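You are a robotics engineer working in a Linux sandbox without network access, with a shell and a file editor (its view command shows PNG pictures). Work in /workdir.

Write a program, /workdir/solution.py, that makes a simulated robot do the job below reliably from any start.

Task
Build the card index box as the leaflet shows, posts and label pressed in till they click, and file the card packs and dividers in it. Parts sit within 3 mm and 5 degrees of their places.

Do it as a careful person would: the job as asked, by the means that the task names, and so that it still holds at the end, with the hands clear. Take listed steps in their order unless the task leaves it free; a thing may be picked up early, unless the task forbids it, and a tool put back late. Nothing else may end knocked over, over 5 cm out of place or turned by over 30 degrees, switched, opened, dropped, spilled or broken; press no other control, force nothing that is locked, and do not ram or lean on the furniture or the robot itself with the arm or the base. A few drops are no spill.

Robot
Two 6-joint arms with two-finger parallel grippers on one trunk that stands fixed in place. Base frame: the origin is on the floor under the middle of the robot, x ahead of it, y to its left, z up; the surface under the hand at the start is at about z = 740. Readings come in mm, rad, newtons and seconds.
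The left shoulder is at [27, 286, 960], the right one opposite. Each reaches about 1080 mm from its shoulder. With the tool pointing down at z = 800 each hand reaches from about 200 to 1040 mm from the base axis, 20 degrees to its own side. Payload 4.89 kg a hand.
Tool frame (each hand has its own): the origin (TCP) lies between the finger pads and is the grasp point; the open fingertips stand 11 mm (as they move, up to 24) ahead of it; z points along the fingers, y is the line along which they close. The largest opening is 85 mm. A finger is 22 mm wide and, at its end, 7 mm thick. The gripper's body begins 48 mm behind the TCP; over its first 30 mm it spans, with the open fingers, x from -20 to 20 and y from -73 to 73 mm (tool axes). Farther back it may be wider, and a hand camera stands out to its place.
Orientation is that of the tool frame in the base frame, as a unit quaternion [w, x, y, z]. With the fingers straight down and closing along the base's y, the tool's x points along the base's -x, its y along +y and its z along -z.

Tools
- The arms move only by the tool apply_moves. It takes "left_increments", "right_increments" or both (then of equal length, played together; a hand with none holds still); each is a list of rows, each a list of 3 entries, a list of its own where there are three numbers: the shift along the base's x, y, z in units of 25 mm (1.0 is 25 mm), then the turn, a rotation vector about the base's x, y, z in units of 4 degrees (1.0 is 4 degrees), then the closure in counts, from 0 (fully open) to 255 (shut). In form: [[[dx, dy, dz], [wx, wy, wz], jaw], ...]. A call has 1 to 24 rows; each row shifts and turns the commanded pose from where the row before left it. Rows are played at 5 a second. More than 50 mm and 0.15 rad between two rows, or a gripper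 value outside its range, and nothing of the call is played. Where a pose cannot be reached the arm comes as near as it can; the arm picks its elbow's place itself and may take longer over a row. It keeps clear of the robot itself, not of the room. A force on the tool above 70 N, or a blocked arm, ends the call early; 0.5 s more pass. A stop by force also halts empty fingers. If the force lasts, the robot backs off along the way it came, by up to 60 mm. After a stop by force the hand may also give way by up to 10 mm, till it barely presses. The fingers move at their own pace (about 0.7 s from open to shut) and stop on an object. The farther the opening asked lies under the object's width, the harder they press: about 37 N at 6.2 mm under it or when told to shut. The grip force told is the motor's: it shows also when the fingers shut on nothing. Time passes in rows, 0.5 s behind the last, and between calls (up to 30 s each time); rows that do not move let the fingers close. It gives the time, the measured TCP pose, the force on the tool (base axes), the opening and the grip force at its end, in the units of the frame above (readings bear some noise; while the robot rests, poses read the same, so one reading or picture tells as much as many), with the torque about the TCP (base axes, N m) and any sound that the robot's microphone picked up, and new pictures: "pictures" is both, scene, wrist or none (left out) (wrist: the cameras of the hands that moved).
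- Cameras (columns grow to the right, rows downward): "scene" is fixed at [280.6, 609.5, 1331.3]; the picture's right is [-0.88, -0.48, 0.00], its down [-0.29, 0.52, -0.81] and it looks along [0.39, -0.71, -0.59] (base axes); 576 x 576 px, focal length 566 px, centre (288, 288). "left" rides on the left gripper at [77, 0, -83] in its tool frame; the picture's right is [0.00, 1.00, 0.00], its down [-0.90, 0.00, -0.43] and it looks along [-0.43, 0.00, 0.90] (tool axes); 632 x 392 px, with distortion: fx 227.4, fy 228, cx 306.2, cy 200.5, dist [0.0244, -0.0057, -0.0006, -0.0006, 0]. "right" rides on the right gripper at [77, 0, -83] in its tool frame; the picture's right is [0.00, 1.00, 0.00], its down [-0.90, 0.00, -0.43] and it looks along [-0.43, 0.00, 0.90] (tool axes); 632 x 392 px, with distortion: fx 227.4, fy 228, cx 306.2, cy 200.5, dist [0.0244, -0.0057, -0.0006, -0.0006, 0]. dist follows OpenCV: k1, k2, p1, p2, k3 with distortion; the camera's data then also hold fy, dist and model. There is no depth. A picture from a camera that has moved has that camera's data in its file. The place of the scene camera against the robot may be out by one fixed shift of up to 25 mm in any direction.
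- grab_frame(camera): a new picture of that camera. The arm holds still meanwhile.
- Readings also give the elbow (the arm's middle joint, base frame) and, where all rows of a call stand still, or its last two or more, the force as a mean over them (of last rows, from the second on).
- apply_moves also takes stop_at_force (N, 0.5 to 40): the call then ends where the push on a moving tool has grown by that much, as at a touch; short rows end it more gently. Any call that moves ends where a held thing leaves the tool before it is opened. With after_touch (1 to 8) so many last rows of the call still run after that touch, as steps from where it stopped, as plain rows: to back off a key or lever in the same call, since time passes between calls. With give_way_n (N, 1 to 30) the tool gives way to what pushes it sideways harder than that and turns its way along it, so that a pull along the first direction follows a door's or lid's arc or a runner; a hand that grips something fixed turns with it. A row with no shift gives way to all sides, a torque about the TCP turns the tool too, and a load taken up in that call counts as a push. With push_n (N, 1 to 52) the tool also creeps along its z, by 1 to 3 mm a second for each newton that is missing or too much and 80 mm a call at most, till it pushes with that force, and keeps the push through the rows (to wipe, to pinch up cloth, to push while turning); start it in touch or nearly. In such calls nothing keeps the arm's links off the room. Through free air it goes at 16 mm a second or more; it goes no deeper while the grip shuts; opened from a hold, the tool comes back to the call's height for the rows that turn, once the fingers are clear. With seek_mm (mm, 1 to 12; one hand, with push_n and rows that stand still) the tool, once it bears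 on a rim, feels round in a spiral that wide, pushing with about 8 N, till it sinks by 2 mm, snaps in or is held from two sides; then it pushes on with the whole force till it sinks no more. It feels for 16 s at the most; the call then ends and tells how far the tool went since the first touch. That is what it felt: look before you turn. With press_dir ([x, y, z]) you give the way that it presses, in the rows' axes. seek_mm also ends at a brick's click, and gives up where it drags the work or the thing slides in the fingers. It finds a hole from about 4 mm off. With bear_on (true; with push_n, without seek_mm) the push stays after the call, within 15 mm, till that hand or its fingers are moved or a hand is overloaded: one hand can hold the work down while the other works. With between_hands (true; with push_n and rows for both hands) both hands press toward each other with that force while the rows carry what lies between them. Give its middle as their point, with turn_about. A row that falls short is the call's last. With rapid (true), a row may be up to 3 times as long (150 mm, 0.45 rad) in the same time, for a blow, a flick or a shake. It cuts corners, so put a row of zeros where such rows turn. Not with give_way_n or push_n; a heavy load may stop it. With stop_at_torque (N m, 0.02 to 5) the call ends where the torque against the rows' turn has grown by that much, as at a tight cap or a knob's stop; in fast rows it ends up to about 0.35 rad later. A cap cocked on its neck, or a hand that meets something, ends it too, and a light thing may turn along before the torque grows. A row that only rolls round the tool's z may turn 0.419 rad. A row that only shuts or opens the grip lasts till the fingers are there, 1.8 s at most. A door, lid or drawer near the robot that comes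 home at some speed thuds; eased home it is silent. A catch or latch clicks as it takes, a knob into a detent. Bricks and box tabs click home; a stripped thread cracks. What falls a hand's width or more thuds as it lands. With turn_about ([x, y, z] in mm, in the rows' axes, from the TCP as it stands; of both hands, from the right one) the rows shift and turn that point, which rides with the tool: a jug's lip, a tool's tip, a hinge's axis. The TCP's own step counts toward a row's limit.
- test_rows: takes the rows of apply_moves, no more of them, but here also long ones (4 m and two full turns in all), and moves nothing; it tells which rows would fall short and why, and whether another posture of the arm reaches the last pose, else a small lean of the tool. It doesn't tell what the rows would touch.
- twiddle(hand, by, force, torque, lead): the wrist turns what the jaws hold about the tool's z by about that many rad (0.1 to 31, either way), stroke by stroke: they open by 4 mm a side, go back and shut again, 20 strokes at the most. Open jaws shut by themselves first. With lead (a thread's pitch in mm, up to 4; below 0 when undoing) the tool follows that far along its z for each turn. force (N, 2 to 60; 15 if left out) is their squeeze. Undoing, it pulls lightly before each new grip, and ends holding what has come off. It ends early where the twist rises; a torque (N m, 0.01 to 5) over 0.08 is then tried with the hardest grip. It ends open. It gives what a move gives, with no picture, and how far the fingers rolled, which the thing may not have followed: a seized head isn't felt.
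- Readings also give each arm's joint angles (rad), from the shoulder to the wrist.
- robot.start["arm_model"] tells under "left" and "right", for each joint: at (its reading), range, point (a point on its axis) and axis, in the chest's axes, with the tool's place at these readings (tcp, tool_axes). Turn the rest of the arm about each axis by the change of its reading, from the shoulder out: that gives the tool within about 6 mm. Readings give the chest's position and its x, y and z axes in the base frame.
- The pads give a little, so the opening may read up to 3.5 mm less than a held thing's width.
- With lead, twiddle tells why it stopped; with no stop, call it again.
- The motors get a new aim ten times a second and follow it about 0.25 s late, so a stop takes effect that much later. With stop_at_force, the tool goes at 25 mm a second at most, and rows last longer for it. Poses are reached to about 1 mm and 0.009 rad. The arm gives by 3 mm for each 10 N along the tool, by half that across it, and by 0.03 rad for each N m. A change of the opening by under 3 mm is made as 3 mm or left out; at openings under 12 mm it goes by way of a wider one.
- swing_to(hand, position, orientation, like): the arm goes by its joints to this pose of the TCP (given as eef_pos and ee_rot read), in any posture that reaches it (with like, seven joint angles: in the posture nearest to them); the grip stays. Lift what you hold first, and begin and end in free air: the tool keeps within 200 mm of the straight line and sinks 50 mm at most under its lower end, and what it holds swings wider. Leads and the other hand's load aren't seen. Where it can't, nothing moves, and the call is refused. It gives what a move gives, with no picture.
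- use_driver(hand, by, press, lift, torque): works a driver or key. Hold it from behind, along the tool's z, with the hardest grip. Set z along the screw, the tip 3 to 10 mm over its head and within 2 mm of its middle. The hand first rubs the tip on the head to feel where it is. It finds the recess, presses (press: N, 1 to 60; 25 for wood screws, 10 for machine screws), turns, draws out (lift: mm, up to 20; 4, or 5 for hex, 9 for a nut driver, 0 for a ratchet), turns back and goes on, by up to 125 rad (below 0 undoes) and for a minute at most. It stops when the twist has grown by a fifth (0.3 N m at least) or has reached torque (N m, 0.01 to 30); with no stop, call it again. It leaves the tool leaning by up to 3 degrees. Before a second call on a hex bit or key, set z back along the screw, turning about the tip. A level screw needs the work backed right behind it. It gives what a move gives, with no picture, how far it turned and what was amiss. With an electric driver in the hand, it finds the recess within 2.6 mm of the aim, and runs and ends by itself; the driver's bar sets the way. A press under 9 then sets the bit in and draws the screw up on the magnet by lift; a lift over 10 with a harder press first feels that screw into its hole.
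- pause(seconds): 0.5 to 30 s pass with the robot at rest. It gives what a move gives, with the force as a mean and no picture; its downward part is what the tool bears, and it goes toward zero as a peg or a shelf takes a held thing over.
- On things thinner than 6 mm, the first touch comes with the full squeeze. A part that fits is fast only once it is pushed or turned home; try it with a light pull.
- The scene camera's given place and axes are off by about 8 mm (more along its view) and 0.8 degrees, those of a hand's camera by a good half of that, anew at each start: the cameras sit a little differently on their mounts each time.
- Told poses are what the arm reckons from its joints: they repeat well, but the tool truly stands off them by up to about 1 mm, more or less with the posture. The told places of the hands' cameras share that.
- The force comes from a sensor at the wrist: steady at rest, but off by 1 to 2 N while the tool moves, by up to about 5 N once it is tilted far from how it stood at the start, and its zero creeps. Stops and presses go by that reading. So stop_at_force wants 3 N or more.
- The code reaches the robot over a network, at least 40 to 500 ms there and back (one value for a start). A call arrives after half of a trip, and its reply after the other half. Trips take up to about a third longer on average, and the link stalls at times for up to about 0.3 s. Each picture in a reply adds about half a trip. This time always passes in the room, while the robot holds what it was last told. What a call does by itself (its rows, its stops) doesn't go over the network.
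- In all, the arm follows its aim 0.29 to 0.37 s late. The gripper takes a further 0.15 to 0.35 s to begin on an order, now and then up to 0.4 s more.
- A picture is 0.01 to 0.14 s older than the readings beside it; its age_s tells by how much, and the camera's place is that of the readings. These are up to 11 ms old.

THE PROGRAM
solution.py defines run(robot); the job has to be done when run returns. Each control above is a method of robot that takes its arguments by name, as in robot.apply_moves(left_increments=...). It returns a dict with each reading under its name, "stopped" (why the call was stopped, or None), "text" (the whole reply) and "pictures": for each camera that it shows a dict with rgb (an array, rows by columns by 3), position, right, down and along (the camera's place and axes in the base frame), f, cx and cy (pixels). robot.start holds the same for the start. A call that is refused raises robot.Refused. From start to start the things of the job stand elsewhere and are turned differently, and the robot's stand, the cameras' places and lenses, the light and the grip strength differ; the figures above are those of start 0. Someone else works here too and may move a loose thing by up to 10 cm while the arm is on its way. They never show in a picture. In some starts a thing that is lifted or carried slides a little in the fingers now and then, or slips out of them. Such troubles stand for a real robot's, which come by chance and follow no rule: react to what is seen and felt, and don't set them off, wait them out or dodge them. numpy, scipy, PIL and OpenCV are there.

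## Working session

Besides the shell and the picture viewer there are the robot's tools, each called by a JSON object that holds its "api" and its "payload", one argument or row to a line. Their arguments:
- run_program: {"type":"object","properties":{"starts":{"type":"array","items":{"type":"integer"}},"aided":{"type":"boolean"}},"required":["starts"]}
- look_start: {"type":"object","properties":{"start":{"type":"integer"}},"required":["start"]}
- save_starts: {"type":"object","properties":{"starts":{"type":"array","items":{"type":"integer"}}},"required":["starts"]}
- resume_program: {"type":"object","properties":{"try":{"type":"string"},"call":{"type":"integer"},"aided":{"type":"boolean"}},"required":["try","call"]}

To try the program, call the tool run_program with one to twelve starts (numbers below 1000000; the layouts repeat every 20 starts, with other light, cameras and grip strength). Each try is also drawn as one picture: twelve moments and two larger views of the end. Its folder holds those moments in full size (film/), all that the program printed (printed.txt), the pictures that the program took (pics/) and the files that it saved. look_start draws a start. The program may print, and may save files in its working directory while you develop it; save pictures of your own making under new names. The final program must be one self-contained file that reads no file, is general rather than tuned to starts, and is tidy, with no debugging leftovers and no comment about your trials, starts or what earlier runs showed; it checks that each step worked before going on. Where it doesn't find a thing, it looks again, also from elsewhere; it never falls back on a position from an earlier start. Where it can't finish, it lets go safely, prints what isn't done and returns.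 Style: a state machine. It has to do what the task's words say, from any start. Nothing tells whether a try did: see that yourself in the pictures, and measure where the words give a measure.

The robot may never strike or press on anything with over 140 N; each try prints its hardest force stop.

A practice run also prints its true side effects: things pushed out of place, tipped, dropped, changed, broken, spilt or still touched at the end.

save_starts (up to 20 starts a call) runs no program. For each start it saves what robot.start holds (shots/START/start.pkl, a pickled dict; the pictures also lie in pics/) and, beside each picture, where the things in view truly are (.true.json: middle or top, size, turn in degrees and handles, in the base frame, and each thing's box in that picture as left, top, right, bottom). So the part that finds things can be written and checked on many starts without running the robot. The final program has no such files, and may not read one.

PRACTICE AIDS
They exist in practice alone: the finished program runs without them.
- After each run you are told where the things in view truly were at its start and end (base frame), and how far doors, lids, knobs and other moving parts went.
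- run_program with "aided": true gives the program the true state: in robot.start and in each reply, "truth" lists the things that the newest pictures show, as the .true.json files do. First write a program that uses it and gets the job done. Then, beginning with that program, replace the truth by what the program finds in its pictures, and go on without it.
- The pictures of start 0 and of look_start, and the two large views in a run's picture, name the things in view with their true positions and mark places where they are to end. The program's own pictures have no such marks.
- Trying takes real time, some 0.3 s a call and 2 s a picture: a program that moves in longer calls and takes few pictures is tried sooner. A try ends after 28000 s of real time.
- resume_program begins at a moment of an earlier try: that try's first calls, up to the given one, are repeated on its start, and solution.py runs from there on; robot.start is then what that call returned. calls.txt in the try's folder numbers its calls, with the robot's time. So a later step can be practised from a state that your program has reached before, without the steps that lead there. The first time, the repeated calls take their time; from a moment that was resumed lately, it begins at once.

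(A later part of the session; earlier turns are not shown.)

```bash
cd /workdir; ls; ls dev src runs | head -150; cat dev/m.py; wc -l src/*
```

```text
dev
pics
runs
shots
solution.py
src
src_018
src_027
src_031
src_036
start0
dev:
brief.py
build.sh
cam.py
draw.py
ds.py
ev.py
ev1.py
ev2.py
fing.py
fing2.py
fit0.py
flow.py
found.pkl
he0.py
hook.py
inhand.py
inj.py
lib.py
m.py
pnp.pkl
rect.py
show.py
slides.py
sub.py
t1.py
t10.py
t11.py
t12.py
t13.py
t14.py
t15.py
t16.py
t17.py
t18.py
t19.py
t2.py
t20.py
t22.py
t23.py
t24.py
t25.py
t26.py
t27.py
t28.py
t29.py
t3.py
t4.py
t5.py
t6.py
t7.py
t8.py
t9.py
tstat.py
x1.py
x10.py
x2.py
x3.py
x4.py
x5.py
x6.py
x7.py
x8.py
x9.py
xlib.py

runs:
002_start1
003_start9
004_start9
005_start9
006_start0
007_start0
007_start1
007_start10
007_start12
007_start13
007_start16
007_start17
007_start19
007_start2
007_start3
007_start4
007_start6
008_start0
009_start0
010_start0
010_start21
011_start0
011_start1
011_start2
012_start0
012_start1
012_start2
012_start3
012_start4
012_start5
013_start5
014_start5
015_start10
015_start11
015_start6
015_start7
015_start8
015_start9
016_start10
016_start11
016_start19
016_start6
016_start7
016_start8
017_start11
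017_start19
018_start10
018_start11
018_start19
018_start7
019_start11
019_start19
020_start19
021_start11
021_start19
022_start11
022_start19
023_start1
023_start2
024_start100
024_start103
024_start107
024_start114
025_start0
025_start13
025_start14
025_start2
025_start7
026_start1
026_start15
026_start3
026_start9
027_start12
027_start18
027_start4
027_start5
028_start12
029_start12
030_start12
031_start114
031_start13
031_start15
031_start2
_RESUME=('037_start216', 182); _CAP=1300; DROP=('pack','divider','panel'); SHARE=(-0.2,0.35); SEED=2
   19 src/0_header.py
   72 src/a_geometry.py
  203 src/b_shapes.py
  323 src/c_vision.py
  102 src/d_kit.py
  186 src/e_hand.py
  144 src/f_finding.py
  248 src/g_locating.py
  156 src/h_planning.py
  538 src/i_job.py
 1991 total
```

```bash
cd /workdir; cat src/i_job.py
```

```text
# --------------------------------------------------------------------------
# The job
# --------------------------------------------------------------------------

MOST_VISITS = 14  # to one state for one part
OVER_ALL = TABLE + 150  # a height at which the fingers are clear of all parts
CLEARANCE = 25.0  # under a part that is carried
CORNER_INSET = 4.0  # a divider's first corner goes in this far from the end of its slit
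UPRIGHT = 1.6 * DEG  # a divider that leans more may slide away
LOOSE_GAP = 6.0  # of the fingers that set a divider upright
HEAVIEST = 3.5  # N; a greater load is more than the part

# Offsets (along, across, skew) at which a part is offered again when it has not gone in
ACROSS = ((0, -1, 0), (0, 1, 0), (0, -2, 0), (0, 2, 0))
AROUND = ((0, 0, 0), (0.8, 0, 0), (-0.8, 0, 0), (0, 0.5, 0), (0, -0.5, 0), (0, 0, 0.5), (0, 0, -0.5),
          (1.6, 0, 0), (-1.6, 0, 0))


class State(Enum):
    """Each state is the method of Job that bears its name, and gives the next state."""
    CALIBRATE = auto()
    NEXT_STEP = auto()
    FIND = auto()
    GRASP = auto()
    CARRY = auto()
    GAUGE = auto()
    ALIGN = auto()
    INSERT = auto()
    FEEL = auto()
    SEAT = auto()
    SETTLE = auto()
    RELEASE = auto()
    PRESS = auto()
    CHECK = auto()
    STRAIGHTEN = auto()
    LOST = auto()
    LOCATE = auto()
    PICK_UP = auto()
    DRAG = auto()
    LAY_DOWN = auto()
    SHOW = auto()
    HAND_OVER = auto()
    REVIEW = auto()
    GIVE_UP = auto()
    FINISH = auto()
    DONE = auto()


class Job:
    def __init__(self, robot):
        self.robot, self.kit = robot, Kit()
        self.base = self.kit.base
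        self.hands = {side: Hand(robot, side, self.kit) for side in ("left", "right")}
        self.hand = self.part = None
        self.grip = None  # the tool in the part's frame, as it is meant to hold the part
        self.held = None  # the part in the tool's frame, as it was taken
        self.spare, self.tried = None, []  # the grip on a fallen part, and the tool poses tried at it
        self.visits = Counter()
        self.shaken, self.reviews = [], 0

    def run(self):
        state = State.CALIBRATE
        while state is not State.DONE:
            try:
                self.visits[state] += 1
                if self.visits[state] > MOST_VISITS:
                    raise Trouble(f"too many attempts at the {self.part.name}")
                state = getattr(self, state.name.lower())()
            except Slipped:
                state = State.FINISH if self.visits[State.GIVE_UP] else State.CHECK if self.part.done else State.LOST
            except (Trouble, self.robot.Refused) as trouble:
                print(f"Cannot go on: {trouble}.")
                state = {State.GIVE_UP: State.FINISH, State.FINISH: State.DONE}.get(state, State.GIVE_UP)
        left = [part.name for part in self.kit.parts if not part.done]
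        print(f"Not done: {', '.join(left)}." if left else "The box is built and filled.")

    # ---- helpers

    def use(self, hand):
        """Parks the other hand, and goes on with this one."""
        if hand is not self.hand:
            self.other(hand).park()
            self.hand = hand

    def take_up(self, part):
        self.part, self.tried = part, []
        self.visits.clear()
        self.use(self.hands[part.kind.side])

    def note_shaking(self, *kinds):
        self.shaken = [part for part in self.kit.on(self.base)
                       if (part.kind in kinds or part in self.shaken) and part is not self.part]

    def other(self, hand):
        return self.hands["right" if hand.side == "left" else "left"]

    def must_find(self, holder):
        if not search(self.hand, holder):
            raise Trouble(f"the {holder.name} was not found")

    def seat_pose(self):
        return self.base.pose @ self.part.seat

    def best_grip(self):
        """Of the two ways round to hold the part, the one that strains the wrist less."""
        roll, part = self.hand.roll, self.part
        return min(part.grips(), key=lambda grip: max(abs(roll(self.seat_pose() @ grip)),
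                                                      abs(roll(part.pose @ grip)) - 30 * DEG))

    def look_at_part(self):
        """A picture from above the part and a little to one side."""
        part = self.part
        above = levelled(part.pose, part.pose[2, 3]) @ shift(-part.grip_x, 0, 45) @ self.grip
        self.hand.travel(above @ shift(-35 if part.shape.size[0] > 100 else 0, -50 * np.sign(above[0, 1]), 0))
        return self.hand.look()

    def take_hold(self, hand):
        """Notes that the part is in this hand: square between the pads, and otherwise as it stood."""
        part = self.part
        x, _, z, _, pitch, _ = to_vector(inverse(part.pose @ self.grip) @ hand.pose)
        part.parent, part.local = hand, inverse(self.grip @ shift(x, 0, z) @ turn(y=pitch))
        self.held = part.local

    def look_at_held(self):
        """Fits the held part and the base to a new picture, and tells whether the base is there."""
        view = self.hand.look()
        self.part.local = self.held
        fit([view], [self.part], self.part, IN_HAND, centre=shift(*self.grip[:3, 3]))
        return track(view, self.kit, self.base)

    def clear_height(self):
        """The height at which the part's foot clears all that stands between its rack and the base."""
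        others = [part for part in self.kit.parts if part.known and part.parent in (self.part.rack, self.base, None)]
        return max(part.pose[2, 3] + part.shape.size[2] for part in others) + CLEARANCE

    def leading_point(self):
        """The point of the part's foot that goes in first, as a frame in the part's."""
        part = self.part
        x, y = part.shape.size[:2] / 2
        return shift(math.copysign(x, part.grip_x) * bool(part.kind.pitch), -y * bool(part.kind.lean))

    def goal(self, height):
        """Where the part is on its way in, this far from the seat."""
        kind, lead = self.part.kind, self.leading_point()
        end = np.sign(lead[0, 3])
        slant = shift(-end * CORNER_INSET, 3 * kind.lean) @ turn(x=kind.lean, y=end * kind.pitch)
        rim = lead @ shift(z=kind.entry)
        return self.seat_pose() @ rim @ slant @ shift(z=height) @ inverse(rim)

    def tool_for(self, height):
        return self.goal(height) @ inverse(self.part.local)

    def height_over_seat(self):
        return (inverse(self.seat_pose()) @ self.part.pose @ self.leading_point())[2, 3]

    def entered(self):
        return self.height_over_seat() < self.part.kind.entry - 2.5

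    def line_up(self, goal, tolerance=0.25):
        """Corrects the aim until the readings put the part's foot at the goal."""
        hand, part, lead = self.hand, self.part, self.leading_point()
        for attempt in range(6):
            foot = part.pose @ lead
            error = to_vector(inverse(foot) @ goal @ lead)
            skew = abs(error[5]) * part.shape.size[0] / 2
            if attempt and max(abs(error[0]) / 1.5, abs(error[1]), skew, abs(error[2]) / 4) < tolerance:
                return
            error[3:5] *= length(error[3:5]) > 0.5 * DEG
            error[5] *= skew > 0.2
            aim = foot @ from_vector(error) @ inverse(foot) @ hand.aim
            hand.move(shift(z=4) @ aim, aim, speed=6)

    def advance(self, height, **options):
        """Moves the part along its own height till it is this far over the seat; False at a touch."""
        step = self.part.pose[:3, 2] * (height - self.height_over_seat())
        return self.hand.move(shift(*step) @ self.hand.aim, **options)

    def poke(self, along=0.0, across=0.0, skew=0.0):
        """Offers the part to its seat, and tells whether it went in."""
        kind = self.part.kind
        self.line_up(self.goal(kind.entry + 2) @ shift(along, across) @ turn(z=2 * skew / self.part.shape.size[0]))
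        self.advance(kind.entry - 5.5, speed=GENTLE, stop_at_force=kind.push)
        return self.entered()

    def retry(self):
        """Draws the part back.  By turns, the other hand looks at it or the base is searched for anew."""
        part = self.part
        self.advance(part.kind.entry + 15, speed=CAREFUL)
        if self.visits[State.CARRY] % 2:
            self.spare = Grip(self.grip, part.shape.size[1], part.kind.opening, part.kind.depth, fit_for_use=True)
            return State.SHOW
        search(self.hand, self.base)
        return State.CARRY

    def inspect(self, pose, grip):
        """Holds the part out at this pose for the other hand, which looks at it from behind this grip."""
        giver, taker, part = self.hand, self.other(self.hand), self.part
        giver.travel(pose)
        taker.set_opening(WIDEST)
        views, gripper = [], Body("gripper", gripper_shape(giver.gap), local=giver.pose)
        for aside in (50, 0, -50):
            taker.travel(part.pose @ grip @ shift(0, aside, -100), 0 if views else TRAVEL_HEIGHT)
            views.append(taker.look())
            views[-1].bodies = [gripper, part]
        return find_in_hand(views, part, giver)

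    def set_down(self, hand):
        """Lowers what the hand holds till it touches the bare table."""
        target = shift(*MEETING) @ DOWN
        hand.travel(target)
        lowest = transform(self.part.pose, self.part.shape.points)[:, 2].min()
        hand.move(shift(z=TABLE - lowest - 20) @ target, speed=4, stop_at_force=4)

    # ---- states: getting ready

    def calibrate(self):
        kit = self.kit
        for hand, rack in ((self.hands["left"], kit.panel_rack), (self.hands["right"], kit.card_rack)):
            self.use(hand)
            for _ in range(4):
                hand.mount = hand.told_mount
                self.must_find(self.base)
                if calibrate_camera(hand):
                    break
            else:
                raise Trouble(f"the {hand.side} camera could not be calibrated")
            self.must_find(rack)
        kit.back = (kit.card_rack.pose[0, 3] + kit.panel_rack.pose[0, 3]) / 2 + LEAFLET_BEHIND
        return State.NEXT_STEP

    def next_step(self):
        waiting = [part for part in self.kit.parts if not part.done]
        if not waiting:
            return State.REVIEW
        self.take_up(waiting[0])
        self.note_shaking(DIVIDER)
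        return State.FIND

    # ---- states: fetching a part

    def find(self):
        part = self.part
        part.local = part.slot
        self.grip = self.best_grip()
        self.hand.set_opening(part.kind.opening)
        view = self.look_at_part()
        if not track(view, self.kit, part.rack):
            self.must_find(part.rack)
            return State.FIND
        if stands_in_place(view, part):
            return State.GRASP
        part.local = part.slot
        part.lose()
        return State.LOCATE

    def grasp(self):
        hand, part = self.hand, self.part
        part.attach(part.parent, levelled(part.pose, part.pose[2, 3]))
        target = part.pose @ self.grip
        hand.move(shift(z=45) @ target, speed=25)
        if not (hand.move(target, speed=5, stop_at_force=8) and hand.close_on(part.shape.size[1])):
            return State.LOST
        self.take_hold(hand)
        hand.move(shift(z=20) @ hand.aim, speed=5)
        return State.CARRY

    def carry(self):
        target = self.tool_for(self.clear_height() - self.seat_pose()[2, 3])
        self.hand.travel(target, target[2, 3])
        if self.look_at_held():
            return State.GAUGE
        self.must_find(self.base)
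        return State.CARRY

    # ---- states: putting it in

    def gauge(self):
        """Touches the rim beside the seat, which tells how far the part sticks out of the fingers."""
        part, entry = self.part, self.part.kind.entry
        beside = shift(y=-5.5 if part.kind is PACK else -3.5)
        self.hand.move(self.goal(entry + 16) @ beside @ inverse(part.local), speed=10, stop_at_force=5)
        self.line_up(self.goal(entry + 12) @ beside, 0.6)
        if self.advance(entry - 4, speed=GENTLE, stop_at_force=4):
            return self.retry()
        slide = self.height_over_seat() - entry
        if part.kind is PACK and slide > 1.2:
            part.local = self.held
            fit_sag(self.hand.look(), part, slide)
            self.held = part.local
        elif abs(slide) > 0.8:
            part.local = self.held = self.held @ shift(z=-slide)
        return State.ALIGN

    def align(self):
        self.hand.move(shift(z=4) @ self.hand.aim, self.tool_for(self.part.kind.entry + 8), speed=10)
        return State.INSERT if self.look_at_held() else self.retry()

    def insert(self):
        self.hand.clicked = False
        return State.SEAT if self.poke() else State.FEEL

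    def feel(self):
        """Feels for the seat round the place where the part has met the rim."""
        kind = self.part.kind
        if kind.clicks:
            self.hand.play(self.hand.still(2), push_n=8, seek_mm=4)
        else:
            any(self.poke(*offset) for offset in (ACROSS if kind.pitch else AROUND))
        return State.SEAT if self.entered() else self.retry()

    def seat(self):
        hand, part = self.hand, self.part
        if part.kind.pitch:
            lead = self.leading_point()
            end = np.sign(lead[0, 3])
            self.advance(2.5, speed=2)
            along = self.seat_pose()[:3, 0] * end
            hand.move(shift(*along * (CORNER_INSET + 1.5)) @ hand.aim, speed=0.5, stop_at_force=3)
            corner = part.pose @ lead @ shift(z=part.kind.entry - self.height_over_seat())
            hand.move(*(corner @ turn(y=-end * part.kind.pitch * share) @ inverse(corner) @ hand.aim
                        for share in (1 / 3, 2 / 3, 1)))
        if self.height_over_seat() > 8:
            self.advance(4, speed=3, stop_at_force=9)
        self.advance(-2, speed=1, stop_at_force=part.kind.push + 2)
        if not hand.clicked and self.height_over_seat() > (5.5 if part.kind.clicks else 2.0):
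            return self.retry()
        return State.SETTLE if part.kind is PACK else State.RELEASE

    def settle(self):
        """A pack has play in its bay.  It is left at the front, clear of the divider behind it."""
        hand, part = self.hand, self.part
        if not track(hand.look(), self.kit, self.base):
            return self.retry()
        seat, lead = self.seat_pose(), self.leading_point()
        x = transform(inverse(seat), part.pose[:3, 3])[0]
        goal = seat @ shift(x, -1.0, 0.3) @ lead @ turn(x=part.kind.lean) @ inverse(lead)
        hand.home_in(goal @ inverse(part.local), speed=1)
        return State.RELEASE

    def release(self):
        hand, part = self.hand, self.part
        part.parent, part.local = self.base, part.seat
        hand.open_to(part.shape.size[1] + (4 if part.kind.lean else 6))
        hand.move(hand.aim @ shift(z=-part.kind.depth - 6), speed=5)
        return State.PRESS if part.kind.clicks and not hand.clicked else State.CHECK

    def press(self):
        """Presses on the part with the shut fingers, harder and harder till it clicks."""
        hand, part = self.hand, self.part
        top = self.seat_pose() @ shift(z=fingertip_reach(0) + part.shape.size[2] - self.grip[2, 3]) @ self.grip
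        hand.set_opening(0)
        hand.travel(shift(z=12) @ top)
        hand.open_to(0)
        hand.move(shift(z=-1) @ top, speed=3, stop_at_force=5)
        for force in (14, 22, 30, 38, 46, 52):
            if not hand.clicked:
                relief = shift(*hand.force[:2] / SIDE_STIFFNESS)
                hand.play(hand.rows_to(relief @ hand.aim, FAST) + hand.still(6), push_n=force)
        home = hand.clicked or abs(hand.pose[2, 3] - top[2, 3]) < 1.2
        hand.move(shift(z=30) @ hand.aim, speed=CAREFUL)
        return State.CHECK if home else State.LOST

    def check(self):
        """Looks whether the part stands in its seat."""
        part = self.part
        self.hand.set_opening(part.kind.opening)
        view = self.look_at_part()
        if not track(view, self.kit, self.base):
            self.must_find(self.base)
            return State.CHECK
        if not (is_filed(view, part) if part.kind is DIVIDER else stands_in_place(view, part)):
            return State.LOST
        part.local, part.done = part.seat, True
        return State.STRAIGHTEN if part.kind is DIVIDER else State.NEXT_STEP

    def straighten(self):
        """A divider stays upright only if it is let go at rest.  The fingers, a little open, turn
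        about its tab till they pinch it lightly, and then free it by turning back slowly."""
        hand, part = self.hand, self.part
        hand.set_opening(part.kind.opening)
        hand.travel(self.seat_pose() @ shift(z=25) @ self.grip)
        hand.play(hand.still(8))
        view = hand.look()
        if not track(view, self.kit, self.base):
            return State.CHECK
        if abs(lean_of(view, part)) < UPRIGHT:
            return State.NEXT_STEP
        if self.visits[State.STRAIGHTEN] == MOST_VISITS:
            print(f"The {part.name} does not stay upright.")
            return State.NEXT_STEP
        self.note_shaking(DIVIDER)
        if hand.move(self.seat_pose() @ self.grip, speed=5, stop_at_force=6):
            hand.open_to(LOOSE_GAP)
            hand.home_in(hand.aim @ turn(z=7 * DEG), speed=5)
            for _ in range(12):
                if hand.squeeze < 0.8:
                    hand.move(hand.aim @ turn(z=0.6 * DEG))
            pinch = hand.aim
            hand.move(*(pinch @ turn(z=-back * DEG) for back in np.arange(0.25, 6, 0.25)))
            hand.open_to(LOOSE_GAP + 10)
        hand.move(shift(z=20) @ hand.aim, speed=5)
        return State.STRAIGHTEN

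    # ---- states: getting a lost part back

    def lost(self):
        self.part.lose()
        for hand in (self.other(self.hand), self.hand):
            hand.let_go()
        self.other(self.hand).park()
        self.note_shaking(DIVIDER, PACK)
        return State.LOCATE

    def locate(self):
        """Finds the part.  It may have fallen back into its slot, or right into its seat."""
        part = self.part
        if not look_for(self.hand, part):
            raise Trouble(f"the {part.name} was not found")
        if sits_at(part, part.rack.pose @ part.slot, 3) and self.visits[State.FIND] < 5:
            part.parent, part.local = part.rack, part.slot
            return State.FIND
        if not sits_at(part, self.seat_pose(), part.kind.entry - 1 if part.kind.clicks else 1.5):
            return State.PICK_UP
        part.parent, part.local, part.done = self.base, part.seat, not part.kind.clicks
        self.grip, self.hand.clicked = self.best_grip(), False
        return State.PRESS if part.kind.clicks else State.STRAIGHTEN if part.kind is DIVIDER else State.NEXT_STEP

    def pick_up(self):
        """Takes the part as it lies.  The open fingertips feel for the floor under it."""
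        hand, part = self.hand, self.part
        grip = self.spare = plan_grip(hand, self.other(hand), part, self.tried)
        if grip is None:
            return State.DRAG
        target = part.pose @ grip.tool
        self.tried.append(target)
        growth = fingertip_reach(grip.width) - fingertip_reach(grip.opening)
        hand.set_opening(grip.opening)
        hand.travel(target @ shift(z=-max(50, (OVER_ALL - target[2, 3]) / -target[2, 2])))
        unloaded = hand.load()
        if not hand.move(target @ shift(z=-grip.depth - 10), speed=CAREFUL, stop_at_force=6):
            return State.LOST
        hand.home_in(hand.aim, speed=5)
        hand.move(hand.aim @ shift(z=grip.depth + 10 + growth + 2), speed=2, stop_at_force=4)
        if (inverse(target) @ hand.pose)[2, 3] < growth - grip.depth - 3:
            return State.LOST
        hand.move(hand.aim @ shift(z=-max(growth - 0.7, 0)))
        if not hand.close_on(grip.width):
            return State.LOST
        part.attach(hand, part.pose)
        taken = hand.aim
        if not hand.move(shift(z=25) @ taken, speed=4, stop_at_force=10) or hand.load() - unloaded > HEAVIEST:
            hand.move(taken, speed=4, stop_at_force=15)
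            return State.LOST
        if not (grip.fit_for_use and target[2, 2] < -math.cos(3 * DEG)):
            return State.SHOW
        self.grip = grip.tool
        self.take_hold(hand)
        return State.CARRY

    def drag(self):
        """Slides a part, under the fingertips, out of a place that is too narrow for a grip."""
        hand, part = self.hand, self.part
        plan = plan_drag(hand, part)
        if plan is None:
            raise Trouble(f"the {part.name} lies where it cannot be taken")
        tool, step = plan
        hand.set_opening(DRAG_GAP)
        hand.travel(shift(z=OVER_ALL - tool[2, 3]) @ tool)
        if hand.move(shift(z=15) @ tool, speed=CAREFUL, stop_at_force=6):
            hand.move(shift(z=-10) @ tool, speed=2, stop_at_force=4)
            hand.move(step @ hand.aim, speed=4, push_n=6, stop_at_force=12)
            part.local = hand.pose @ inverse(tool) @ part.pose
        return State.LOST

    def lay_down(self):
        """Puts the part on the bare table, where it can be taken in a better way."""
        self.set_down(self.hand)
        return State.LOST

    def show(self):
        """The other hand looks at how the part lies in the fingers."""
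        giver, taker, grip = self.hand, self.other(self.hand), self.spare
        poses = meeting(giver, taker, self.part, grip)
        seen = poses is not None and self.inspect(*poses)
        if seen and not grip.fit_for_use:
            self.grip = poses[1]
            return State.HAND_OVER
        taker.park()
        if not (grip.fit_for_use and (seen or self.visits[State.SHOW] < 3)):
            return State.LAY_DOWN
        self.grip = grip.tool
        self.take_hold(giver)
        return State.CARRY

    def hand_over(self):
        giver, taker, part = self.hand, self.other(self.hand), self.part
        target, width = part.pose @ self.grip, part.shape.size[1]
        taker.set_opening(width + 14)
        taker.move(target @ shift(z=-100), speed=CAREFUL)
        taker.home_in(target @ shift(z=-part.kind.depth - 12), speed=CAREFUL)
        if not (taker.move(taker.aim @ shift(z=part.kind.depth + 12), speed=3, stop_at_force=5)
                and taker.close_on(width)):
            taker.let_go()
            return State.SHOW
        self.take_hold(taker)
        giver.let_go()
        self.use(taker)
        return State.CARRY

    # ---- states: ending

    def review(self):
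        """Looks once more at each part that later work may have shaken."""
        self.reviews += 1
        if not self.shaken or self.reviews > 2 * MOST_VISITS:
            return State.FINISH
        self.take_up(self.shaken.pop())
        self.grip = self.best_grip()
        return State.CHECK

    def give_up(self):
        for hand in self.hands.values():
            if self.part is not None and self.part.parent is not hand:
                hand.let_go()
                hand.park()
        if self.part is not None and isinstance(self.part.parent, Hand):
            self.set_down(self.part.parent)
            self.part.parent.let_go()
        return State.FINISH

    def finish(self):
        for hand in self.hands.values():
            hand.park()
        return State.DONE


def run(robot):
    Job(robot).run()
```

```bash
cd /workdir; cat src/0_header.py src/a_geometry.py src/b_shapes.py
```

```text
"""Builds the card index box, and files the card packs and dividers in it.

The leaflet's order is kept: the four posts, the label holder, the long and the short panels, and
then, from the back to the front, each card pack with the divider before it.  The right hand
fetches from the card rack, the left hand from the panel rack.

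The job is a state machine (class Job).  Each part goes through

    FIND - GRASP - CARRY - GAUGE - ALIGN - INSERT - (FEEL) - SEAT - RELEASE - (PRESS) - CHECK

A part that is not where it should be, or that leaves the fingers, goes through

    LOST - LOCATE - (DRAG) - PICK_UP - SHOW - (HAND_OVER) - CARRY

Things are found by fitting the edges of their shapes to the pictures of the hand cameras, which
are first calibrated on the box's base.  Heights and seats are checked by touch, and posts and
label by their click.
"""

import copy
import math
from collections import Counter
from dataclasses import dataclass
from enum import Enum, auto
from itertools import product

import cv2
import numpy as np
from scipy.ndimage import gaussian_filter1d, maximum_filter, maximum_filter1d
from scipy.optimize import least_squares
from scipy.spatial.transform import Rotation
from scipy.stats import qmc

# --------------------------------------------------------------------------
# Poses: 4 x 4 matrices, in millimetres and radians
# --------------------------------------------------------------------------

DEG = math.pi / 180
EX, EY, EZ = np.eye(3)
DOWN = np.diag([-1.0, 1.0, -1.0, 1.0])  # fingers down, hand camera on the robot's side


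def shift(x=0.0, y=0.0, z=0.0):
    pose = np.eye(4)
    pose[:3, 3] = x, y, z
    return pose


def turn(x=0.0, y=0.0, z=0.0):
    pose = np.eye(4)
    pose[:3, :3] = Rotation.from_rotvec([x, y, z]).as_matrix()
    return pose


def from_vector(vector):
    return shift(*vector[:3]) @ turn(*vector[3:])


def to_vector(pose):
    return np.r_[pose[:3, 3], Rotation.from_matrix(pose[:3, :3]).as_rotvec()]


def inverse(pose):
    result = np.eye(4)
    result[:3, :3] = pose[:3, :3].T
    result[:3, 3] = -pose[:3, :3].T @ pose[:3, 3]
    return result


def transform(pose, points):
    return np.asarray(points, float) @ pose[:3, :3].T + pose[:3, 3]


def heading(pose):
    return math.atan2(pose[1, 0], pose[0, 0])


def levelled(pose, z):
    """The pose set upright at height z."""
    return shift(pose[0, 3], pose[1, 3], z) @ turn(z=heading(pose))


def length(vector):
    return float(np.linalg.norm(vector))


def unit(vectors):
    vectors = np.asarray(vectors, float)
    return vectors / np.maximum(np.linalg.norm(vectors, axis=-1, keepdims=True), 1e-9)


# --------------------------------------------------------------------------
# Shapes of the kit.  Each has its origin in the middle of its foot, x along
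# its length, y from front to back and z up.
# --------------------------------------------------------------------------

class Shape:
    """The edges that a camera can see of a thing, and the boxes that hide others."""

    def __init__(self, size, spacing, line=None):
        self.size = np.array(size, float)
        self.line = line  # the height of a faint line on its faces, which tells its top from its foot
        self.spacing = spacing
        self.boxes = []
        self.rows = []

    def edge(self, a, b, face1, face2, dark=(0, 0, 0), marked=False):
        """Samples along an edge between two faces.  `dark` points to its darker side;
        a marked edge shows even where it is no outline."""
        a, b = np.array(a, float), np.array(b, float)
        span = length(b - a)
        margin = min(1.0, span / 4)
        count = max(2, round((span - 2 * margin) / self.spacing))
        for at in margin + (span - 2 * margin) * (np.arange(count) + 0.5) / count:
            self.rows.append(np.r_[a + (b - a) * at / span, (b - a) / span, face1, face2, dark, marked])

    def box(self, low, high):
        self.boxes.append((np.array(low, float), np.array(high, float)))

    def prism(self, outline, axis, low, high, dark=False):
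        """The edges of an anticlockwise outline drawn out along z (axis 2) or y (axis 1)."""
        plane = np.array([EX, EY if axis == 2 else EZ])
        along = np.eye(3)[axis]
        outline = np.array(outline, float)
        sides = np.roll(outline, -1, 0) - outline
        normals = np.c_[sides[:, 1], -sides[:, 0]] / np.linalg.norm(sides, axis=1)[:, None]
        for i, (corner, side, normal) in enumerate(zip(outline @ plane, sides @ plane, normals @ plane)):
            for level, cap in ((low, -along), (high, along)):
                start = corner + level * along
                self.edge(start, start + side, cap, normal, -(cap + normal) * dark)
            before = normals[i - 1] @ plane
            if before @ side < 0:
                self.edge(corner + low * along, corner + high * along, before, normal, -(before + normal) * dark)

    def block(self, dark=False):
        x, y, z = self.size
        self.box((-x / 2, -y / 2, 0), (x / 2, y / 2, z))
        self.prism(rectangle(0, 0, x, y), 2, 0, z, dark)

    def hole(self, x, y, width, depth, marked=True):
        corners = np.c_[rectangle(x, y, width, depth), np.full(4, self.size[2])]
        for a, b in zip(corners, np.roll(corners, -1, 0)):
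            if length(b - a) > 3:
                inward = np.cross(EZ, b - a) / length(b - a)
                self.edge(a, b, EZ, EZ, inward, marked)

    def distance(self, points):
        """How far the points are from the shape; below zero inside it."""
        beyond = np.array([np.maximum(low - points, points - high) for low, high in self.boxes])
        return (np.linalg.norm(np.maximum(beyond, 0), axis=-1) + np.minimum(beyond.max(-1), 0)).min(0)

    def done(self):
        rows = np.array(self.rows)
        self.points, self.tangents, self.face1, self.face2, self.dark = np.split(rows[:, :15], 5, axis=1)
        self.marked = rows[:, 15] > 0
        self.core = np.r_[self.size[:2], self.boxes[0][1][2]]  # its size without a tab
        self.middle = EZ * self.core[2] / 2
        self.inner = self.middle + self.core * 0.8 * (qmc.Sobol(3, seed=0).random(64) - 0.5)
        return self


def rectangle(x, y, width, depth):
    return np.array([[-1, -1], [1, -1], [1, 1], [-1, 1]]) * [width / 2, depth / 2] + [x, y]


BASE_TOP = 16.0
RACK_FLOOR, SOCKET_FLOOR, BAY_FLOOR = 6.0, 8.0, 12.0  # heights at which the parts stand
POST_X, POST_FRONT, POST_BACK = 75.0, -54.6, 69.6
LABEL_Y = -74.7
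SLIT_Y = (29.5, -6.6, -42.6)
SLIT_PLAY = 0.4  # on each side of a divider
BAY_Y = (47.5, 11.4, -24.6)
TAB_FOOT = 80.0
BAND_WIDTH = 26.0


def base_shape():
    shape = Shape((178, 167, BASE_TOP), 2.5)
    shape.block(dark=True)
    for x in (-POST_X, POST_X):
        for y in (POST_FRONT, POST_BACK):
            shape.hole(x, y, 16.3, 16.3)
    shape.hole(0, LABEL_Y, 50.3, 5.3)
    for slit, bay in zip(SLIT_Y, BAY_Y):
        shape.hole(0, slit, 128.4, 2.4)
        shape.hole(0, bay, 129, 24, marked=False)
    return shape.done()


def rack_shape(height, parts):
    shape = Shape((170, 290, height), 3)
    shape.block(dark=True)
    for part in parts:
        shape.hole(*part.slot[:2, 3], *(part.shape.size[:2] + part.kind.slack))
    return shape.done()


def post_shape():
    shape = Shape((16, 16, 68), 1.5)
    side = np.array([[-8, -8], [-1.85, -8], [-1.85, -4], [1.85, -4], [1.85, -8]])
    quarter = np.array([[0, 1], [-1, 0]])
    outline = np.vstack([side @ np.linalg.matrix_power(quarter, i) for i in range(4)])
    shape.prism(outline, 2, 0, 68)
    shape.box((-4, -4, 0), (4, 4, 68))
    for corner in rectangle(0, 0, 2, 2):
        low, high = np.sort([corner * 1.85, corner * 8], axis=0)
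        shape.box((*low, 0), (*high, 68))
    return shape.done()


def label_shape():
    shape = Shape((50, 5, 34), 1.5)
    shape.block()
    for side in (-1, 1):
        card = np.insert(rectangle(0, 20.5, 43, 22), 1, 2.5 * side, axis=1)
        for a, b in zip(card, np.roll(card, -1, 0)):
            shape.edge(a, b, EY * side, EY * side, unit(np.cross(EY, b - a)), marked=True)
    return shape.done()


def panel_shape(span):
    shape = Shape((span, 3, 58), 2.5, line=52)
    shape.block()
    return shape.done()


def divider_shape(tab):
    shape = Shape((127, 2, 98), 2.5)
    outline = [(-63.5, 0), (63.5, 0), (63.5, TAB_FOOT), (tab + 21.5, TAB_FOOT), (tab + 18.5, 98),
               (tab - 18.5, 98), (tab - 21.5, TAB_FOOT), (-63.5, TAB_FOOT)]
    shape.prism([p for p, q in zip(outline, outline[1:] + outline[:1]) if p != q], 1, -1, 1)
    shape.box((-63.5, -1, 0), (63.5, 1, TAB_FOOT))
    shape.box((tab - 18.5, -1, TAB_FOOT), (tab + 18.5, 1, 98))
    return shape.done()


def pack_shape():
    shape = Shape((127, 22, 76), 3, line=7)
    shape.block()
    for x in (-BAND_WIDTH / 2, BAND_WIDTH / 2):
        shape.edge((x, -11, 76), (x, 11, 76), EZ, EZ, marked=True)
        for side in (-1, 1):
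            shape.edge((x, 11 * side, 0), (x, 11 * side, 76), EY * side, EY * side, marked=True)
    return shape.done()


def fingertip_reach(gap):
    """How far the fingertips stand ahead of the TCP at this opening."""
    return math.sqrt(57.15 ** 2 - (gap / 2 - 6) ** 2) - 33.0


def pads_shape(gap):
    """The outlines of the fingers' inner faces, in the tool's frame."""
    shape, tip = Shape((22, gap, 37), 1.0), fingertip_reach(gap)
    for side in (-1, 1):
        corner = (-11, side * gap / 2, tip)
        shape.edge(corner, corner + 22 * EX, -side * EY, EZ)
        shape.edge(corner, corner - 30 * EZ, -side * EY, -EX)
    shape.box((0, 0, 0), (0, 0, 0))
    return shape.done()


def gripper_shape(gap):
    """What a gripper hides, in the tool's frame."""
    shape, tip = Shape((42, 140, 110), 1.0), fingertip_reach(gap)
    shape.box((-21, -70, -110), (21, 70, -36))
    for side in (-1, 1):
        for x, near, far, top, bottom in ((11, 0, 7, -38, 0), (10, 7, 14, -38, -4), (18, 1, 22, -60, -37),
                                          (15, 14, 42, -75, -40), (15, 30, 62, -110, -58)):
            low, high = sorted((side * (gap / 2 + near), side * (gap / 2 + far)))
            shape.box((-x, low, tip + top), (x, high, tip + bottom))
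    return shape


class Body:
    """A thing of the job.  Its pose is kept in the frame of what holds it: a rack, the
    base, a hand, or nothing (the room)."""

    def __init__(self, name, shape, paint=None, parent=None, local=None):
        self.name, self.shape, self.paint, self.parent, self.local = name, shape, paint, parent, local

    @property
    def known(self):
        return self.local is not None and (not isinstance(self.parent, Body) or self.parent.known)

    @property
    def pose(self):
        return self.local if self.parent is None else self.parent.pose @ self.local

    def attach(self, parent, pose):
        self.parent = parent
        self.local = pose if parent is None else inverse(parent.pose) @ pose
```

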